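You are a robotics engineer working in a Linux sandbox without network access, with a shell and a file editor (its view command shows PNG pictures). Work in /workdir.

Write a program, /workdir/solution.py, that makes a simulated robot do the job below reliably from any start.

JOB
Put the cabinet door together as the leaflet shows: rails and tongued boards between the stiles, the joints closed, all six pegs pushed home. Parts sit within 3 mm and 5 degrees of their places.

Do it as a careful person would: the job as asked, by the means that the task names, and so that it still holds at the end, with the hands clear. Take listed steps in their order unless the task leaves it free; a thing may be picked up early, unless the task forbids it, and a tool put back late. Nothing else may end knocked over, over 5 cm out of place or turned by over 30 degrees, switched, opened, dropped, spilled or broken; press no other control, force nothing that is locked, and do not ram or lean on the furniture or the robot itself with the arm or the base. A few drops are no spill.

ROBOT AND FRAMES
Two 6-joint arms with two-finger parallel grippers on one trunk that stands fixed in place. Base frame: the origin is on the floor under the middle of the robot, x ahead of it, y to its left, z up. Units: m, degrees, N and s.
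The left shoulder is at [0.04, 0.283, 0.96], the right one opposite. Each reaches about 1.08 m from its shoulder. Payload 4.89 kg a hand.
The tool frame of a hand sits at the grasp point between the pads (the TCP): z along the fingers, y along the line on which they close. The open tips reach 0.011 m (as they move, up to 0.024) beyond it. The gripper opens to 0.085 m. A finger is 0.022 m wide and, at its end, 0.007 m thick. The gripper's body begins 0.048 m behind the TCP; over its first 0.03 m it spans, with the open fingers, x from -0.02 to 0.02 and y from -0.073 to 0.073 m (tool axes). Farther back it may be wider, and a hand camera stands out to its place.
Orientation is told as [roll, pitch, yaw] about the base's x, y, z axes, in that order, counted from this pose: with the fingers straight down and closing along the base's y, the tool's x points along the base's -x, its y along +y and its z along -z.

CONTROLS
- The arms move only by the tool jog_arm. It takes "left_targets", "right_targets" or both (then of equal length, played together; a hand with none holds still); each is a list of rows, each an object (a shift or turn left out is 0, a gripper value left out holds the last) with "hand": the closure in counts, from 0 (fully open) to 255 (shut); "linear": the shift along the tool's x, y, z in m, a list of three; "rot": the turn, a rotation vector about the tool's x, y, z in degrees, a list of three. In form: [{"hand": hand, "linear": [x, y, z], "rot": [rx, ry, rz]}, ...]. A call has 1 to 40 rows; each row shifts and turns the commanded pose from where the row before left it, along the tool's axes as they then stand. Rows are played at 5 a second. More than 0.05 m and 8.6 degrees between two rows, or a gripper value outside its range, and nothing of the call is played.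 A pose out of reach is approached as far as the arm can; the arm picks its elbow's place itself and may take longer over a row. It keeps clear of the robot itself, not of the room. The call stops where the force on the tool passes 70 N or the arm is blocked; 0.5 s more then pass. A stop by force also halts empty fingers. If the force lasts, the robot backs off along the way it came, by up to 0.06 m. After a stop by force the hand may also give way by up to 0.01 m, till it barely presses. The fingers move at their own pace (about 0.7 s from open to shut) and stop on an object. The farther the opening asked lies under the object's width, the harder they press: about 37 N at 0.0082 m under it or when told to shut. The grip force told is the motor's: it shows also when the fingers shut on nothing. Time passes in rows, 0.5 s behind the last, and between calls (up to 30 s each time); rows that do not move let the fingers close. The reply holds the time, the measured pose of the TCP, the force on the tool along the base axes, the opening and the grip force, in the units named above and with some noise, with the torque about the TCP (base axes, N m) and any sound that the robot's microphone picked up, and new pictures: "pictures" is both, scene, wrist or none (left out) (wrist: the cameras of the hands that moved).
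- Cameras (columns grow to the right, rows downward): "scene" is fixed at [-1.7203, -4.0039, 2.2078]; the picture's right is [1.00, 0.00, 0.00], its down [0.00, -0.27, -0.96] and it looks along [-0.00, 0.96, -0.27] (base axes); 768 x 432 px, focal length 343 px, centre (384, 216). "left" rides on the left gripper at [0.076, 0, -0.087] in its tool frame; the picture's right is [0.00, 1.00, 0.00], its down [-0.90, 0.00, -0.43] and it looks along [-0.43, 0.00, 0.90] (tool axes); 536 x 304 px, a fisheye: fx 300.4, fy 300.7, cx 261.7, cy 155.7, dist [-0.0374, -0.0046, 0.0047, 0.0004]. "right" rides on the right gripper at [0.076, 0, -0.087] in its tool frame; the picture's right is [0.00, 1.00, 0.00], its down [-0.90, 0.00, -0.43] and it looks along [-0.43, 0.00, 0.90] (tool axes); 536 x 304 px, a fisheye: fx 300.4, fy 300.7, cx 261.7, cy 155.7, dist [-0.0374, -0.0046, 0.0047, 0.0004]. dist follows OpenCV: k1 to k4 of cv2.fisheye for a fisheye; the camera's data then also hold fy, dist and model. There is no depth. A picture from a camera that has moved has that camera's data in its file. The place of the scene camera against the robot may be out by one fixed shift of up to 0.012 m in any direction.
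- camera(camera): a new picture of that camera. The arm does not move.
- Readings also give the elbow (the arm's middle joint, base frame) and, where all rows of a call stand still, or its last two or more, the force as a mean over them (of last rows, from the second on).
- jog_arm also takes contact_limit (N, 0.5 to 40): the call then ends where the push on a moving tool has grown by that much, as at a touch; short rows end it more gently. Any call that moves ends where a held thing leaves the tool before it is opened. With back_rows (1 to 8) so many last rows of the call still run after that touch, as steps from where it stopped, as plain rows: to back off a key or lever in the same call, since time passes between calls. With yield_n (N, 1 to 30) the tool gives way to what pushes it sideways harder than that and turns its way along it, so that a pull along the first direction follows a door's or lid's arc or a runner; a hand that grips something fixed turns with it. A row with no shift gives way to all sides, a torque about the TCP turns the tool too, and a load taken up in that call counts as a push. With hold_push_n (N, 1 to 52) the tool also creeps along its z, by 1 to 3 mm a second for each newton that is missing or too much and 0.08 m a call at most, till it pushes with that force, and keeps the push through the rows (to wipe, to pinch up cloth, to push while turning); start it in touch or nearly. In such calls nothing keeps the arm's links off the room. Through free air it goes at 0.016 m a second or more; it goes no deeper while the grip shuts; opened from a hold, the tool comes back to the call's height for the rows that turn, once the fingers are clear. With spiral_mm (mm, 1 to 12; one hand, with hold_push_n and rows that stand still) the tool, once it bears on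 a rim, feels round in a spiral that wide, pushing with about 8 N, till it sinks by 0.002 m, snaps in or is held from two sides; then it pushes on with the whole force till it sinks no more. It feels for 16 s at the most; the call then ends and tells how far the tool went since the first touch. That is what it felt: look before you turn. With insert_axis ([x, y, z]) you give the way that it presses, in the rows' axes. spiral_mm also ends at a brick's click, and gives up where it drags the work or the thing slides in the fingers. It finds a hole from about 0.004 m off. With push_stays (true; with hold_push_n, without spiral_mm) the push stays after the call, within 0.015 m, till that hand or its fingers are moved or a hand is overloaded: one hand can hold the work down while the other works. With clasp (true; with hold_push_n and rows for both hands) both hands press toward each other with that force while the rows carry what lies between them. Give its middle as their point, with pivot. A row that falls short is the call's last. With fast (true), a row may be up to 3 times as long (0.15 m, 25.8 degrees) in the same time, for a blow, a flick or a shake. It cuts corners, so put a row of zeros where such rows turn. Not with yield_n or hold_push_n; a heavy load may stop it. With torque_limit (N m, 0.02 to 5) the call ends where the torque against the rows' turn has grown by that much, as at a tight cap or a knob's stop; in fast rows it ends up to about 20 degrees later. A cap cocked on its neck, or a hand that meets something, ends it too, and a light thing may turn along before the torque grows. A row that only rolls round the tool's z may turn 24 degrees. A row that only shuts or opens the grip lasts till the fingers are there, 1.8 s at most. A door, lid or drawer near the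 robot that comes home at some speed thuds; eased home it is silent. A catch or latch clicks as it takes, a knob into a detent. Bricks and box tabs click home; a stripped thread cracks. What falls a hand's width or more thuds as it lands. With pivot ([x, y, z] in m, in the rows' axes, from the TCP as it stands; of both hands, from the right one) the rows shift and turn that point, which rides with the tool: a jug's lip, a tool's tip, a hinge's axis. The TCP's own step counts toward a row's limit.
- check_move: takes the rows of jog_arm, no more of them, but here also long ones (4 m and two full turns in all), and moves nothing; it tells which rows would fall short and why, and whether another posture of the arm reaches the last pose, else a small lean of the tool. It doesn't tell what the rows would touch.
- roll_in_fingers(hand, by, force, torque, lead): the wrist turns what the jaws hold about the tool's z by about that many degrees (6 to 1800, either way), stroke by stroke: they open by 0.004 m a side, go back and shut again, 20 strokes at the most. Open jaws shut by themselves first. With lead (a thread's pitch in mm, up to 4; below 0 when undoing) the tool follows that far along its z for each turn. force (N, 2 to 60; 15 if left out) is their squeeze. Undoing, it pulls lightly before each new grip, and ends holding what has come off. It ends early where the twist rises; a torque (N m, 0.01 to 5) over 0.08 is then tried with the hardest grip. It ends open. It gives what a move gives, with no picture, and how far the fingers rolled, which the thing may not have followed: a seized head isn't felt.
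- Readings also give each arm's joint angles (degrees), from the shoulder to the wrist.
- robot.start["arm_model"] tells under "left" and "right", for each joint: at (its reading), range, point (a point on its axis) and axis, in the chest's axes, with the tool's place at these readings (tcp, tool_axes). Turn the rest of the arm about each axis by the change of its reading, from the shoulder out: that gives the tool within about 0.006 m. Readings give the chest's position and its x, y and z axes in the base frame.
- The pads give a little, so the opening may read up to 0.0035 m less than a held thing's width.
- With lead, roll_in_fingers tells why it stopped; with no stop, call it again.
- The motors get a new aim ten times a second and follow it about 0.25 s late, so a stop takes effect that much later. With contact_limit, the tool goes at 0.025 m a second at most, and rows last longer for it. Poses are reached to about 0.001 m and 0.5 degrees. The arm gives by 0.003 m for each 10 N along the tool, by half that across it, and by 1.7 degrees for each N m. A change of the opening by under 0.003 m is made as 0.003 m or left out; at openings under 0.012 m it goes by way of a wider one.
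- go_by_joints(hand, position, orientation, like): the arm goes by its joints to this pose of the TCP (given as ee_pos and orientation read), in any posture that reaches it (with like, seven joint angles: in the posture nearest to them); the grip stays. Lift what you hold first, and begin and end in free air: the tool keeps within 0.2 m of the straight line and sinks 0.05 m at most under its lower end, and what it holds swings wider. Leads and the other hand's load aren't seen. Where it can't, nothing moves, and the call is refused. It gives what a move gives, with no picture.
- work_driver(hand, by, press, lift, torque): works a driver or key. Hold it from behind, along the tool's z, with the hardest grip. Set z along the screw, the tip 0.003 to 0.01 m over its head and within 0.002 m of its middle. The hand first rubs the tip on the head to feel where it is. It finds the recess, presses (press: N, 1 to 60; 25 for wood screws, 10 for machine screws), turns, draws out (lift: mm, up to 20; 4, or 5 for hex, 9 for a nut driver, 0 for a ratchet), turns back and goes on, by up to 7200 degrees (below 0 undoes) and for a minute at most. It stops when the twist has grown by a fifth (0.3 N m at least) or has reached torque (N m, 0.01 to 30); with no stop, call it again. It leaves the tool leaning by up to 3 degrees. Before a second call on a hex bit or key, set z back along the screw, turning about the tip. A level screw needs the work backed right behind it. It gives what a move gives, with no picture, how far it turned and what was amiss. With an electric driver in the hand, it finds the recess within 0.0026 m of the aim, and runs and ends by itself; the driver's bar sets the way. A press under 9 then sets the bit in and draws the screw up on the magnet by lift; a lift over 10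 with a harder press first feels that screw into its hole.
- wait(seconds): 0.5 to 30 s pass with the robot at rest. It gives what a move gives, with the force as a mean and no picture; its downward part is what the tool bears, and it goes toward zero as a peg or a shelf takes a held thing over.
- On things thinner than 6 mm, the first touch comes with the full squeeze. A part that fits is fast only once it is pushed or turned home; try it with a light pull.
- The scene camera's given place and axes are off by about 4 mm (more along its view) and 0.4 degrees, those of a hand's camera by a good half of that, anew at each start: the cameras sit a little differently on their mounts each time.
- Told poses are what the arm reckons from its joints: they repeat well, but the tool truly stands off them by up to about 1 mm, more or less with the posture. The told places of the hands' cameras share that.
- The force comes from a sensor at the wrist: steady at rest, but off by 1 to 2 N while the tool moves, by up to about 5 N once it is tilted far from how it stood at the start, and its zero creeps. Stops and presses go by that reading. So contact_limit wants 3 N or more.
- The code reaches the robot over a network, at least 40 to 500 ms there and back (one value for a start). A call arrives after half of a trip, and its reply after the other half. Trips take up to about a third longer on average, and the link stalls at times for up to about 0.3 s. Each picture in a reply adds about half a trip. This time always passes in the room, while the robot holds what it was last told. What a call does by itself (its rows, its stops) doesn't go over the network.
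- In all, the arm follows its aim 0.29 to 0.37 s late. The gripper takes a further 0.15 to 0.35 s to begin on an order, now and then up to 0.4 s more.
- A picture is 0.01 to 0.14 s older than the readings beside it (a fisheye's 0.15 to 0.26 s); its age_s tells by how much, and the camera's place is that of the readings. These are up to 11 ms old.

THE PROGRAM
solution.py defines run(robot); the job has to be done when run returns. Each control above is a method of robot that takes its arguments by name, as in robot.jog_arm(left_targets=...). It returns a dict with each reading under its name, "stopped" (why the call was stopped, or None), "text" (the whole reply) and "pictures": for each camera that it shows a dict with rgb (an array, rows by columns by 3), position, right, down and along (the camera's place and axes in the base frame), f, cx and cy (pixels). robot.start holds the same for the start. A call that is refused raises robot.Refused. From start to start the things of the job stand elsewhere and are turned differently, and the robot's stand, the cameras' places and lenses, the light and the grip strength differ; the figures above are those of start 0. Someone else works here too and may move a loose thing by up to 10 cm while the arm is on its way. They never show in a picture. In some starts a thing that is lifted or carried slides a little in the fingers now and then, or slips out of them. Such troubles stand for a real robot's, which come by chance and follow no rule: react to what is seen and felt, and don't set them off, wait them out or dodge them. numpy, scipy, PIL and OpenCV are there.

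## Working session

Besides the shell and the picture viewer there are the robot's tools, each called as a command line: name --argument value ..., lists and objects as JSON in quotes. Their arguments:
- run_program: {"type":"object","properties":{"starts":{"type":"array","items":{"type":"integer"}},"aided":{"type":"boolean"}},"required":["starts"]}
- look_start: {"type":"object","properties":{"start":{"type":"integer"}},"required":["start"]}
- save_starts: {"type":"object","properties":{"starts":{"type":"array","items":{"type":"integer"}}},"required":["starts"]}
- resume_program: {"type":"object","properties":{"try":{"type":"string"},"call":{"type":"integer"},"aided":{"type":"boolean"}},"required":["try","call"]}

Start 0 reads:
time: 0.0
left_ee_pos: [0.5164, 0.2201, 1.02]
left_orientation: [0.1, -0.1, 0.0]
left_contact_force: [0.0, 0.0, 0.0]
left_moment: [0.0, 0.0, 0.0]
left_gripper_width: 0.0853
left_gripper_force: 0.0
left_joint angles: [8.1, 1.0, 0.0, 107.3, 108.3, 90.1, 8.2]
left_elbow: [0.066, 0.412, 1.385]
right_ee_pos: [0.5392, -0.1526, 1.0683]
right_orientation: [0.0, 0.0, -0.1]
right_contact_force: [0.0, 0.0, 0.0]
right_moment: [0.0, 0.0, 0.0]
right_gripper_width: 0.0853
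right_gripper_force: 0.0
right_joint angles: [15.0, 6.3, 0.0, 94.3, 100.7, 90.0, 15.1]
right_elbow: [0.1031, -0.4011, 1.3821]
chest position: [0.0001, 0.0001, 0.9602]
chest axes: [[1.0, -0.0004, 0.0], [0.0004, 1.0, 0.0], [0.0, 0.0, 1.0]]
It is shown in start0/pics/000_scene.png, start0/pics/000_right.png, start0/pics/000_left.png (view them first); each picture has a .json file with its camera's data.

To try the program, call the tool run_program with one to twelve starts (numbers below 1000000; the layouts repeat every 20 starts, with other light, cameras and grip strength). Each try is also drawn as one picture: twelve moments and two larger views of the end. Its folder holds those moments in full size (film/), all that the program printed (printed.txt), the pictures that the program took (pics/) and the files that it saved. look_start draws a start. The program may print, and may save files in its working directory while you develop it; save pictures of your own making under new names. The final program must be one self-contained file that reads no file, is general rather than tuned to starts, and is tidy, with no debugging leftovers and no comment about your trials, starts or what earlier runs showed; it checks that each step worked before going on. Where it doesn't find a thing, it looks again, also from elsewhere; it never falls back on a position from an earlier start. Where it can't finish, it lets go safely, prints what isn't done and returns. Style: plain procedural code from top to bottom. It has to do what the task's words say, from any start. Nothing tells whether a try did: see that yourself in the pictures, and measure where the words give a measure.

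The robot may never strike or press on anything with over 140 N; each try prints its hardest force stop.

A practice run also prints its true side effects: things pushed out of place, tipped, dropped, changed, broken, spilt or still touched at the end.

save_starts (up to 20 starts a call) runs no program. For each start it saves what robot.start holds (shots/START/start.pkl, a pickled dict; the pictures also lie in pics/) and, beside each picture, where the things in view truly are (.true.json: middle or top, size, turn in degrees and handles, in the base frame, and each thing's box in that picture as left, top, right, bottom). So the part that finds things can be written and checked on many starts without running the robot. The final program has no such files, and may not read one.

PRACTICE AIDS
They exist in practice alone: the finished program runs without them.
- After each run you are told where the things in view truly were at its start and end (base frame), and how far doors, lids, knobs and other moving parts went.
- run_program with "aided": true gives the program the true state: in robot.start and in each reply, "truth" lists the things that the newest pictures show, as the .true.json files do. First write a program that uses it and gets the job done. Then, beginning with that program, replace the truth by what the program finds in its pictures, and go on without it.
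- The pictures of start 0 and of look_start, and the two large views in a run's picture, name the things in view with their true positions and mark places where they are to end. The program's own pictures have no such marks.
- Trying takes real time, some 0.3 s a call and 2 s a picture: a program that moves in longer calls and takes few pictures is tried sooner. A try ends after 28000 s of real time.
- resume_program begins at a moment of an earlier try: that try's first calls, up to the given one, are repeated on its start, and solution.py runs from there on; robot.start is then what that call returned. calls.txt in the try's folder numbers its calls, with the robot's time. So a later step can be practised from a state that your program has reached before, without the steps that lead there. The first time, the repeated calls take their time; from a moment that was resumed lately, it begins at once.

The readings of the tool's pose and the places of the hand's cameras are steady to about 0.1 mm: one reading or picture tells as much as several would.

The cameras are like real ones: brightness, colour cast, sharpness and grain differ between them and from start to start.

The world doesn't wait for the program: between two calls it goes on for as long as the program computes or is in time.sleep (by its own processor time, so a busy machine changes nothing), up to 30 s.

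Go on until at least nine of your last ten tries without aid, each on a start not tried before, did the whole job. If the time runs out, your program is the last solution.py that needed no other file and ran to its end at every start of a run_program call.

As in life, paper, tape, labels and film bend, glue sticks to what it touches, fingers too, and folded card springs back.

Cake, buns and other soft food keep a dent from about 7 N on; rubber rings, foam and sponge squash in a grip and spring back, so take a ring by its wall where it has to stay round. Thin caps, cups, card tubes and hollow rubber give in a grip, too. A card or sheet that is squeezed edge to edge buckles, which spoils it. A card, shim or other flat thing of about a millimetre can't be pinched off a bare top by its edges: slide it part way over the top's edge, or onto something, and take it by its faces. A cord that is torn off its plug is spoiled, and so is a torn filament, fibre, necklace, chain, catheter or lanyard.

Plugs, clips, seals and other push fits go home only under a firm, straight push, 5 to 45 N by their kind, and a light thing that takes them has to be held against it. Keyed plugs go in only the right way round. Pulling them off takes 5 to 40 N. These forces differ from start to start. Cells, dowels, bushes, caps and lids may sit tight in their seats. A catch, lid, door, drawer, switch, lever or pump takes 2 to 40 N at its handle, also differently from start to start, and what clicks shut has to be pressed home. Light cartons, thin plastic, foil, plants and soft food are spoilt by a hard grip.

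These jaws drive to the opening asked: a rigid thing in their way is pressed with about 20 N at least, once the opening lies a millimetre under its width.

```bash
cd /workdir; ls -laR . | head -50; for f in start0/pics/*.json; do echo $f; cat $f; echo; done; nproc; free -g; python3 -c "import cv2, scipy, numpy; print(cv2.__version__, scipy.__version__, numpy.__version__)"
```

```text
.:
total 16
drwxr-xr-x  4 agent agent 4096 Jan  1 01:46 .
drwxr-xr-x 22 root  root  4096 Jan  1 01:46 ..
drwxr-xr-x  2 agent agent 4096 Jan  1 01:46 pics
drwxr-xr-x  3 agent agent 4096 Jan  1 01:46 start0

./pics:
total 8
drwxr-xr-x 2 agent agent 4096 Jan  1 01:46 .
drwxr-xr-x 4 agent agent 4096 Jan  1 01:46 ..

./start0:
total 12
drwxr-xr-x 3 agent agent 4096 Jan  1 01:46 .
drwxr-xr-x 4 agent agent 4096 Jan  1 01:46 ..
drwxr-xr-x 2 agent agent 4096 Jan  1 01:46 pics

./start0/pics:
total 1020
drwxr-xr-x 2 agent agent   4096 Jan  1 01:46 .
drwxr-xr-x 3 agent agent   4096 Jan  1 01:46 ..
-rw-r--r-- 1 agent agent    272 Jan  1  1970 000_left.json
-rw-r--r-- 1 agent agent 245381 Jan  1  1970 000_left.png
-rw-r--r-- 1 agent agent    273 Jan  1  1970 000_right.json
-rw-r--r-- 1 agent agent 258186 Jan  1  1970 000_right.png
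-rw-r--r-- 1 agent agent    196 Jan  1  1970 000_scene.json
-rw-r--r-- 1 agent agent 515196 Jan  1  1970 000_scene.png
start0/pics/000_left.json
{"position": [0.4411, 0.2207, 1.1077], "right": [0.0006, 1.0, 0.0027], "down": [0.9022, -0.0017, 0.4314], "along": [0.4314, 0.0022, -0.9022], "f": 300.4, "cx": 261.7, "cy": 155.7, "fy": 300.7, "dist": [-0.0374, -0.0046, 0.0047, 0.0004], "model": "fisheye", "age_s": 0.197}
start0/pics/000_right.json
{"position": [0.4632, -0.1526, 1.1549], "right": [0.0021, 1.0, 0.0015], "down": [0.9025, -0.0025, 0.4308], "along": [0.4308, 0.0005, -0.9025], "f": 300.4, "cx": 261.7, "cy": 155.7, "fy": 300.7, "dist": [-0.0374, -0.0046, 0.0047, 0.0004], "model": "fisheye", "age_s": 0.212}
start0/pics/000_scene.json
{"position": [-1.7203, -4.0039, 2.2078], "right": [1.0, 0.0019, 0.0], "down": [0.0005, -0.2686, -0.9632], "along": [-0.0018, 0.9632, -0.2686], "f": 342.9, "cx": 384.0, "cy": 216.0, "age_s": 0.028}
2
               total        used        free      shared  buff/cache   available
Mem:               3           0           3           0           0           3
Swap:              0           0           0
4.12.0 1.16.1 2.3.5
```

View /workdir/start0/pics/000_scene.png

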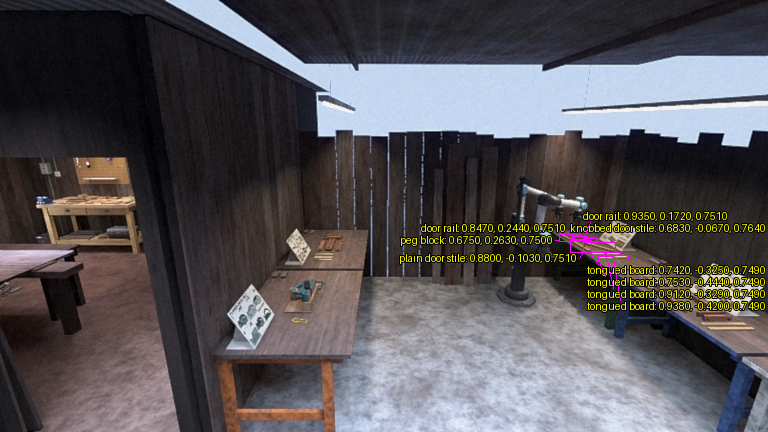

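View /workdir/start0/pics/000_right.png

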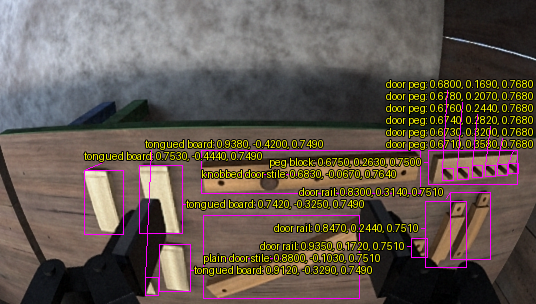

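View /workdir/start0/pics/000_left.png

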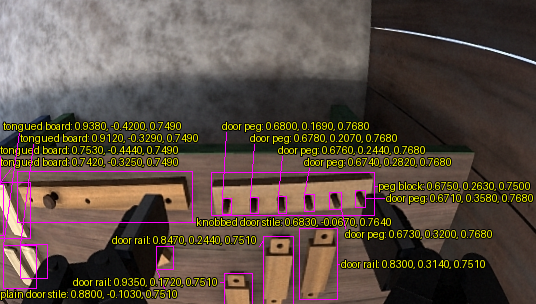

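save_starts --starts '[0,1,2,3,4,5,6,7,8,9,10,11,12,13,14,15,16,17,18,19]'

```text
shots/0: start.pkl, pics/000_scene.true.json, pics/000_right.true.json, pics/000_left.true.json
shots/1: start.pkl, pics/000_scene.true.json, pics/000_right.true.json, pics/000_left.true.json
shots/2: start.pkl, pics/000_scene.true.json, pics/000_right.true.json, pics/000_left.true.json
shots/3: start.pkl, pics/000_scene.true.json, pics/000_right.true.json, pics/000_left.true.json
shots/4: start.pkl, pics/000_scene.true.json, pics/000_right.true.json, pics/000_left.true.json
shots/5: start.pkl, pics/000_scene.true.json, pics/000_right.true.json, pics/000_left.true.json
shots/6: start.pkl, pics/000_scene.true.json, pics/000_right.true.json, pics/000_left.true.json
shots/7: start.pkl, pics/000_scene.true.json, pics/000_right.true.json, pics/000_left.true.json
shots/8: start.pkl, pics/000_scene.true.json, pics/000_right.true.json, pics/000_left.true.json
shots/9: start.pkl, pics/000_scene.true.json, pics/000_right.true.json, pics/000_left.true.json
shots/10: start.pkl, pics/000_scene.true.json, pics/000_right.true.json, pics/000_left.true.json
shots/11: start.pkl, pics/000_scene.true.json, pics/000_right.true.json, pics/000_left.true.json
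shots/12: start.pkl, pics/000_scene.true.json, pics/000_right.true.json, pics/000_left.true.json
shots/13: start.pkl, pics/000_scene.true.json, pics/000_right.true.json, pics/000_left.true.json
shots/14: start.pkl, pics/000_scene.true.json, pics/000_right.true.json, pics/000_left.true.json
shots/15: start.pkl, pics/000_scene.true.json, pics/000_right.true.json, pics/000_left.true.json
shots/16: start.pkl, pics/000_scene.true.json, pics/000_right.true.json, pics/000_left.true.json
shots/17: start.pkl, pics/000_scene.true.json, pics/000_right.true.json, pics/000_left.true.json
shots/18: start.pkl, pics/000_scene.true.json, pics/000_right.true.json, pics/000_left.true.json
shots/19: start.pkl, pics/000_scene.true.json, pics/000_right.true.json, pics/000_left.true.json
```

look_start --start 1

```text
time: 0.0
left_ee_pos: [0.6039, 0.2995, 1.0374]
left_orientation: [0.0, 0.0, 0.0]
left_contact_force: [0.0, 0.0, 0.0]
left_moment: [0.0, 0.0, 0.0]
left_gripper_width: 0.0853
left_gripper_force: 0.0
left_joint angles: [-1.5, 8.4, 0.0, 96.6, 104.9, 90.0, -1.5]
left_elbow: [0.1221, 0.4149, 1.38]
right_ee_pos: [0.5393, -0.1545, 1.0508]
right_orientation: [0.0, 0.0, -0.1]
right_contact_force: [0.0, 0.0, 0.0]
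right_moment: [0.0, 0.0, 0.0]
right_gripper_width: 0.0853
right_gripper_force: 0.0
right_joint angles: [14.8, 6.7, 0.0, 96.5, 103.2, 90.0, 14.9]
right_elbow: [0.106, -0.4009, 1.3823]
chest position: [0.0001, -0.0001, 0.9601]
chest axes: [[1.0, -0.0004, 0.0], [0.0004, 1.0, 0.0], [0.0, 0.0, 1.0]]
head pan, tilt: [-1.5, 43.2]
pictures: runs/002_start1/pics/000_scene.png, runs/002_start1/pics/000_right.png, runs/002_start1/pics/000_left.png
```

```bash
cd /workdir; ls shots/0 shots/0/pics; for f in shots/0/pics/*.true.json; do echo $f; python3 -c "
import json,sys
d=json.load(open('$f'))
if isinstance(d,dict):
  for k,v in d.items(): 
    if isinstance(v,list):
      for x in v: print(k,x)
    else: print(k,v)
else:
  for x in d: print(x)
"; done; python3 -c "
import pickle
d=pickle.load(open('shots/0/start.pkl','rb'))
for k,v in d.items():
  if k=='pictures':
    for c,p in v.items(): print(c,{a:(b if a!='rgb' else b.shape) for a,b in p.items()})
  else: print(k,v)
"
```

```text
shots/0:
pics
start.pkl

shots/0/pics:
000_left.json
000_left.png
000_left.true.json
000_right.json
000_right.png
000_right.true.json
000_scene.json
000_scene.png
000_scene.true.json
shots/0/pics/000_left.true.json
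time_s 0.0
things {'name': 'plain door stile', 'centre': [0.88, -0.103, 0.751], 'size': [0.352, 0.044, 0.022], 'yaw': 120.0, 'tilt': 0, 'foot_top_z': [0.74, 0.762], 'box': [156, 246, 173, 269]}
things {'name': 'knobbed door stile', 'centre': [0.683, -0.067, 0.764], 'size': [0.352, 0.044, 0.048], 'yaw': -87.0, 'tilt': 0, 'foot_top_z': [0.74, 0.788], 'box': [17, 171, 192, 222]}
things {'name': 'door rail', 'centre': [0.935, 0.172, 0.751], 'size': [0.044, 0.18, 0.022], 'yaw': -89.0, 'tilt': 0, 'foot_top_z': [0.74, 0.762], 'box': [224, 273, 252, 323]}
things {'name': 'door rail', 'centre': [0.847, 0.244, 0.751], 'size': [0.044, 0.18, 0.022], 'yaw': -92.0, 'tilt': 0, 'foot_top_z': [0.74, 0.762], 'box': [263, 236, 293, 305]}
things {'name': 'door rail', 'centre': [0.83, 0.314, 0.751], 'size': [0.044, 0.18, 0.022], 'yaw': -92.0, 'tilt': 0, 'foot_top_z': [0.74, 0.762], 'box': [299, 228, 337, 299]}
things {'name': 'tongued board', 'centre': [0.742, -0.325, 0.749], 'size': [0.051, 0.136, 0.018], 'yaw': -89.0, 'tilt': 0, 'foot_top_z': [0.74, 0.758], 'box': [-8, 182, 30, 238]}
things {'name': 'tongued board', 'centre': [0.753, -0.444, 0.749], 'size': [0.051, 0.136, 0.018], 'yaw': -91.0, 'tilt': 0, 'foot_top_z': [0.74, 0.758], 'box': [-30, 184, 3, 235]}
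things {'name': 'tongued board', 'centre': [0.912, -0.329, 0.749], 'size': [0.051, 0.136, 0.018], 'yaw': -94.0, 'tilt': 0, 'foot_top_z': [0.74, 0.758], 'box': [20, 244, 47, 278]}
things {'name': 'tongued board', 'centre': [0.938, -0.42, 0.749], 'size': [0.051, 0.136, 0.018], 'yaw': -88.0, 'tilt': 0, 'foot_top_z': [0.74, 0.758], 'box': [3, 245, 36, 288]}
things {'name': 'door peg', 'centre': [0.671, 0.358, 0.768], 'size': [0.01, 0.01, 0.036], 'yaw': -87.0, 'tilt': 0, 'foot_top_z': [0.75, 0.786], 'box': [355, 190, 365, 207]}
things {'name': 'door peg', 'centre': [0.673, 0.32, 0.768], 'size': [0.01, 0.01, 0.036], 'yaw': -87.0, 'tilt': 0, 'foot_top_z': [0.75, 0.786], 'box': [329, 192, 341, 209]}
things {'name': 'door peg', 'centre': [0.674, 0.282, 0.768], 'size': [0.01, 0.01, 0.036], 'yaw': -87.0, 'tilt': 0, 'foot_top_z': [0.75, 0.786], 'box': [304, 194, 314, 211]}
things {'name': 'door peg', 'centre': [0.676, 0.244, 0.768], 'size': [0.01, 0.01, 0.036], 'yaw': -87.0, 'tilt': 0, 'foot_top_z': [0.75, 0.786], 'box': [278, 196, 286, 213]}
things {'name': 'door peg', 'centre': [0.678, 0.207, 0.768], 'size': [0.01, 0.01, 0.036], 'yaw': -87.0, 'tilt': 0, 'foot_top_z': [0.75, 0.786], 'box': [250, 197, 258, 213]}
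things {'name': 'door peg', 'centre': [0.68, 0.169, 0.768], 'size': [0.01, 0.01, 0.036], 'yaw': -87.0, 'tilt': 0, 'foot_top_z': [0.75, 0.786], 'box': [222, 198, 231, 214]}
things {'name': 'peg block', 'centre': [0.675, 0.263, 0.75], 'size': [0.228, 0.048, 0.02], 'yaw': -87.0, 'tilt': 0, 'foot_top_z': [0.74, 0.76], 'box': [211, 172, 374, 215]}
shots/0/pics/000_right.true.json
time_s 0.0
things {'name': 'plain door stile', 'centre': [0.88, -0.103, 0.751], 'size': [0.352, 0.044, 0.022], 'yaw': 120.0, 'tilt': 0, 'foot_top_z': [0.74, 0.762], 'box': [203, 215, 359, 298]}
things {'name': 'knobbed door stile', 'centre': [0.683, -0.067, 0.764], 'size': [0.352, 0.044, 0.048], 'yaw': -87.0, 'tilt': 0, 'foot_top_z': [0.74, 0.788], 'box': [201, 150, 420, 193]}
things {'name': 'door rail', 'centre': [0.935, 0.172, 0.751], 'size': [0.044, 0.18, 0.022], 'yaw': -89.0, 'tilt': 0, 'foot_top_z': [0.74, 0.762], 'box': [411, 238, 427, 257]}
things {'name': 'door rail', 'centre': [0.847, 0.244, 0.751], 'size': [0.044, 0.18, 0.022], 'yaw': -92.0, 'tilt': 0, 'foot_top_z': [0.74, 0.762], 'box': [425, 201, 466, 267]}
things {'name': 'door rail', 'centre': [0.83, 0.314, 0.751], 'size': [0.044, 0.18, 0.022], 'yaw': -92.0, 'tilt': 0, 'foot_top_z': [0.74, 0.762], 'box': [450, 192, 490, 259]}
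things {'name': 'tongued board', 'centre': [0.742, -0.325, 0.749], 'size': [0.051, 0.136, 0.018], 'yaw': -89.0, 'tilt': 0, 'foot_top_z': [0.74, 0.758], 'box': [139, 165, 182, 233]}
things {'name': 'tongued board', 'centre': [0.753, -0.444, 0.749], 'size': [0.051, 0.136, 0.018], 'yaw': -91.0, 'tilt': 0, 'foot_top_z': [0.74, 0.758], 'box': [84, 170, 123, 234]}
things {'name': 'tongued board', 'centre': [0.912, -0.329, 0.749], 'size': [0.051, 0.136, 0.018], 'yaw': -94.0, 'tilt': 0, 'foot_top_z': [0.74, 0.758], 'box': [159, 244, 190, 291]}
things {'name': 'tongued board', 'centre': [0.938, -0.42, 0.749], 'size': [0.051, 0.136, 0.018], 'yaw': -88.0, 'tilt': 0, 'foot_top_z': [0.74, 0.758], 'box': [145, 277, 158, 295]}
things {'name': 'door peg', 'centre': [0.671, 0.358, 0.768], 'size': [0.01, 0.01, 0.036], 'yaw': -87.0, 'tilt': 0, 'foot_top_z': [0.75, 0.786], 'box': [508, 163, 518, 173]}
things {'name': 'door peg', 'centre': [0.673, 0.32, 0.768], 'size': [0.01, 0.01, 0.036], 'yaw': -87.0, 'tilt': 0, 'foot_top_z': [0.75, 0.786], 'box': [497, 164, 507, 175]}
things {'name': 'door peg', 'centre': [0.674, 0.282, 0.768], 'size': [0.01, 0.01, 0.036], 'yaw': -87.0, 'tilt': 0, 'foot_top_z': [0.75, 0.786], 'box': [485, 165, 495, 176]}
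things {'name': 'door peg', 'centre': [0.676, 0.244, 0.768], 'size': [0.01, 0.01, 0.036], 'yaw': -87.0, 'tilt': 0, 'foot_top_z': [0.75, 0.786], 'box': [472, 165, 482, 177]}
things {'name': 'door peg', 'centre': [0.678, 0.207, 0.768], 'size': [0.01, 0.01, 0.036], 'yaw': -87.0, 'tilt': 0, 'foot_top_z': [0.75, 0.786], 'box': [457, 167, 468, 179]}
things {'name': 'door peg', 'centre': [0.68, 0.169, 0.768], 'size': [0.01, 0.01, 0.036], 'yaw': -87.0, 'tilt': 0, 'foot_top_z': [0.75, 0.786], 'box': [442, 168, 453, 180]}
things {'name': 'peg block', 'centre': [0.675, 0.263, 0.75], 'size': [0.228, 0.048, 0.02], 'yaw': -87.0, 'tilt': 0, 'foot_top_z': [0.74, 0.76], 'box': [428, 150, 517, 184]}
shots/0/pics/000_scene.true.json
time_s 0.0
things {'name': 'plain door stile', 'centre': [0.88, -0.103, 0.751], 'size': [0.352, 0.044, 0.022], 'yaw': 120.0, 'tilt': 0, 'foot_top_z': [0.74, 0.762], 'box': [583, 242, 615, 252]}
things {'name': 'knobbed door stile', 'centre': [0.683, -0.067, 0.764], 'size': [0.352, 0.044, 0.048], 'yaw': -87.0, 'tilt': 0, 'foot_top_z': [0.74, 0.788], 'box': [570, 240, 591, 252]}
things {'name': 'door rail', 'centre': [0.935, 0.172, 0.751], 'size': [0.044, 0.18, 0.022], 'yaw': -89.0, 'tilt': 0, 'foot_top_z': [0.74, 0.762], 'box': [583, 238, 597, 241]}
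things {'name': 'door rail', 'centre': [0.847, 0.244, 0.751], 'size': [0.044, 0.18, 0.022], 'yaw': -92.0, 'tilt': 0, 'foot_top_z': [0.74, 0.762], 'box': [572, 236, 587, 239]}
things {'name': 'door rail', 'centre': [0.83, 0.314, 0.751], 'size': [0.044, 0.18, 0.022], 'yaw': -92.0, 'tilt': 0, 'foot_top_z': [0.74, 0.762]}
things {'name': 'tongued board', 'centre': [0.742, -0.325, 0.749], 'size': [0.051, 0.136, 0.018], 'yaw': -89.0, 'tilt': 0, 'foot_top_z': [0.74, 0.758], 'box': [591, 252, 605, 255]}
things {'name': 'tongued board', 'centre': [0.753, -0.444, 0.749], 'size': [0.051, 0.136, 0.018], 'yaw': -91.0, 'tilt': 0, 'foot_top_z': [0.74, 0.758], 'box': [598, 256, 613, 259]}
things {'name': 'tongued board', 'centre': [0.912, -0.329, 0.749], 'size': [0.051, 0.136, 0.018], 'yaw': -94.0, 'tilt': 0, 'foot_top_z': [0.74, 0.758], 'box': [606, 252, 620, 255]}
things {'name': 'tongued board', 'centre': [0.938, -0.42, 0.749], 'size': [0.051, 0.136, 0.018], 'yaw': -88.0, 'tilt': 0, 'foot_top_z': [0.74, 0.758], 'box': [613, 255, 628, 259]}
things {'name': 'door peg', 'centre': [0.671, 0.358, 0.768], 'size': [0.01, 0.01, 0.036], 'yaw': -87.0, 'tilt': 0, 'foot_top_z': [0.75, 0.786]}
things {'name': 'door peg', 'centre': [0.673, 0.32, 0.768], 'size': [0.01, 0.01, 0.036], 'yaw': -87.0, 'tilt': 0, 'foot_top_z': [0.75, 0.786]}
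things {'name': 'door peg', 'centre': [0.674, 0.282, 0.768], 'size': [0.01, 0.01, 0.036], 'yaw': -87.0, 'tilt': 0, 'foot_top_z': [0.75, 0.786]}
things {'name': 'door peg', 'centre': [0.676, 0.244, 0.768], 'size': [0.01, 0.01, 0.036], 'yaw': -87.0, 'tilt': 0, 'foot_top_z': [0.75, 0.786]}
things {'name': 'door peg', 'centre': [0.678, 0.207, 0.768], 'size': [0.01, 0.01, 0.036], 'yaw': -87.0, 'tilt': 0, 'foot_top_z': [0.75, 0.786]}
things {'name': 'door peg', 'centre': [0.68, 0.169, 0.768], 'size': [0.01, 0.01, 0.036], 'yaw': -87.0, 'tilt': 0, 'foot_top_z': [0.75, 0.786]}
things {'name': 'peg block', 'centre': [0.675, 0.263, 0.75], 'size': [0.228, 0.048, 0.02], 'yaw': -87.0, 'tilt': 0, 'foot_top_z': [0.74, 0.76], 'box': [559, 234, 573, 241]}
stopped None
text time: 0.0
left_ee_pos: [0.5164, 0.2201, 1.02]
left_orientation: [0.1, -0.1, 0.0]
left_contact_force: [0.0, 0.0, 0.0]
left_moment: [0.0, 0.0, 0.0]
left_gripper_width: 0.0853
left_gripper_force: 0.0
left_joint angles: [8.1, 1.0, 0.0, 107.3, 108.3, 90.1, 8.2]
left_elbow: [0.066, 0.412, 1.385]
right_ee_pos: [0.5392, -0.1526, 1.0683]
right_orientation: [0.0, 0.0, -0.1]
right_contact_force: [0.0, 0.0, 0.0]
right_moment: [0.0, 0.0, 0.0]
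right_gripper_width: 0.0853
right_gripper_force: 0.0
right_joint angles: [15.0, 6.3, 0.0, 94.3, 100.7, 90.0, 15.1]
right_elbow: [0.1031, -0.4011, 1.3821]
chest position: [0.0001, 0.0001, 0.9602]
chest axes: [[1.0, -0.0004, 0.0], [0.0004, 1.0, 0.0], [0.0, 0.0, 1.0]]
time 0.0
left_ee_pos [0.5164, 0.2201, 1.02]
left_orientation [0.1, -0.1, 0.0]
left_contact_force [0.0, 0.0, 0.0]
left_moment [0.0, 0.0, 0.0]
left_gripper_width 0.0853
left_gripper_force 0.0
left_joint angles [8.1, 1.0, 0.0, 107.3, 108.3, 90.1, 8.2]
left_elbow [0.066, 0.412, 1.385]
right_ee_pos [0.5392, -0.1526, 1.0683]
right_orientation [0.0, 0.0, -0.1]
right_contact_force [0.0, 0.0, 0.0]
right_moment [0.0, 0.0, 0.0]
right_gripper_width 0.0853
right_gripper_force 0.0
right_joint angles [15.0, 6.3, 0.0, 94.3, 100.7, 90.0, 15.1]
right_elbow [0.1031, -0.4011, 1.3821]
chest position [0.0001, 0.0001, 0.9602]
chest axes [[1.0, -0.0004, 0.0], [0.0004, 1.0, 0.0], [0.0, 0.0, 1.0]]
scene {'position': array([-1.7203, -4.0039,  2.2078]), 'right': array([1.    , 0.0019, 0.    ]), 'down': array([ 5.000e-04, -2.686e-01, -9.632e-01]), 'along': array([-0.0018,  0.9632, -0.2686]), 'f': 342.9, 'cx': 384.0, 'cy': 216.0, 'age_s': 0.028, 'rgb': (432, 768, 3)}
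right {'position': array([ 0.4632, -0.1526,  1.1549]), 'right': array([0.0021, 1.    , 0.0015]), 'down': array([ 0.9025, -0.0025,  0.4308]), 'along': array([ 4.308e-01,  5.000e-04, -9.025e-01]), 'f': 300.4, 'cx': 261.7, 'cy': 155.7, 'fy': 300.7, 'dist': array([-0.0374, -0.0046,  0.0047,  0.0004]), 'model': 'fisheye', 'age_s': 0.212, 'rgb': (304, 536, 3)}
left {'position': array([0.4411, 0.2207, 1.1077]), 'right': array([6.0e-04, 1.0e+00, 2.7e-03]), 'down': array([ 0.9022, -0.0017,  0.4314]), 'along': array([ 0.4314,  0.0022, -0.9022]), 'f': 300.4, 'cx': 261.7, 'cy': 155.7, 'fy': 300.7, 'dist': array([-0.0374, -0.0046,  0.0047,  0.0004]), 'model': 'fisheye', 'age_s': 0.197, 'rgb': (304, 536, 3)}
arm_model {'left': {'at': [8.11, 0.99, 0.0, 107.27, 108.32, 90.11, 8.15], 'range': [[-170.0, 170.0], [-95.0, 112.0], [0.0, 0.0], [2.0, 164.0], [-66.0, 273.0], [-170.0, 170.0], [-175.0, 175.0]], 'point': [[0.06, 0.42, 0.0], [0.0405, 0.2834, 0.0], [0.0405, 0.2834, 0.0], [0.0663, 0.412, 0.4249], [0.4348, 0.3595, 0.3021], [0.4169, 0.2338, 0.3021], [0.516, 0.2198, 0.2022]], 'axis': [[0.0, 0.0, -1.0], [0.1411, 0.99, 0.0], [0.0, 0.0, 0.0], [0.1411, 0.99, 0.0], [-0.1411, -0.99, 0.0], [0.99, -0.1411, 0.0009], [-0.0012, -0.0018, 1.0]], 'slides': [False, False, False, False, False, False, False], 'tcp': [0.5162, 0.2201, 0.0601], 'tool_axes': [[-1.0, -0.0007, -0.0012], [-0.0007, 1.0, 0.0018], [0.0012, 0.0018, -1.0]]}, 'right': {'at': [15.02, 6.32, 0.0, 94.29, 100.66, 89.98, 15.06], 'range': [[-170.0, 170.0], [-95.0, 112.0], [0.0, 0.0], [2.0, 164.0], [-66.0, 273.0], [-170.0, 170.0], [-175.0, 175.0]], 'point': [[0.06, -0.42, 0.0], [0.0242, -0.2867, 0.0], [0.0242, -0.2867, 0.0], [0.1034, -0.4011, 0.4224], [0.4755, -0.3013, 0.3503], [0.4426, -0.1786, 0.3503], [0.5393, -0.1526, 0.2504]], 'axis': [[0.0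, 0.0, 1.0], [-0.2591, 0.9658, 0.0], [0.0, 0.0, 0.0], [-0.2591, 0.9658, 0.0], [0.2591, -0.9658, 0.0], [-0.9658, -0.2591, -0.0009], [0.0008, 0.0005, -1.0]], 'slides': [False, False, False, False, False, False, False], 'tcp': [0.5394, -0.1526, 0.1083], 'tool_axes': [[-1.0, 0.0008, -0.0008], [0.0008, 1.0, 0.0005], [0.0008, 0.0005, -1.0]]}}
```

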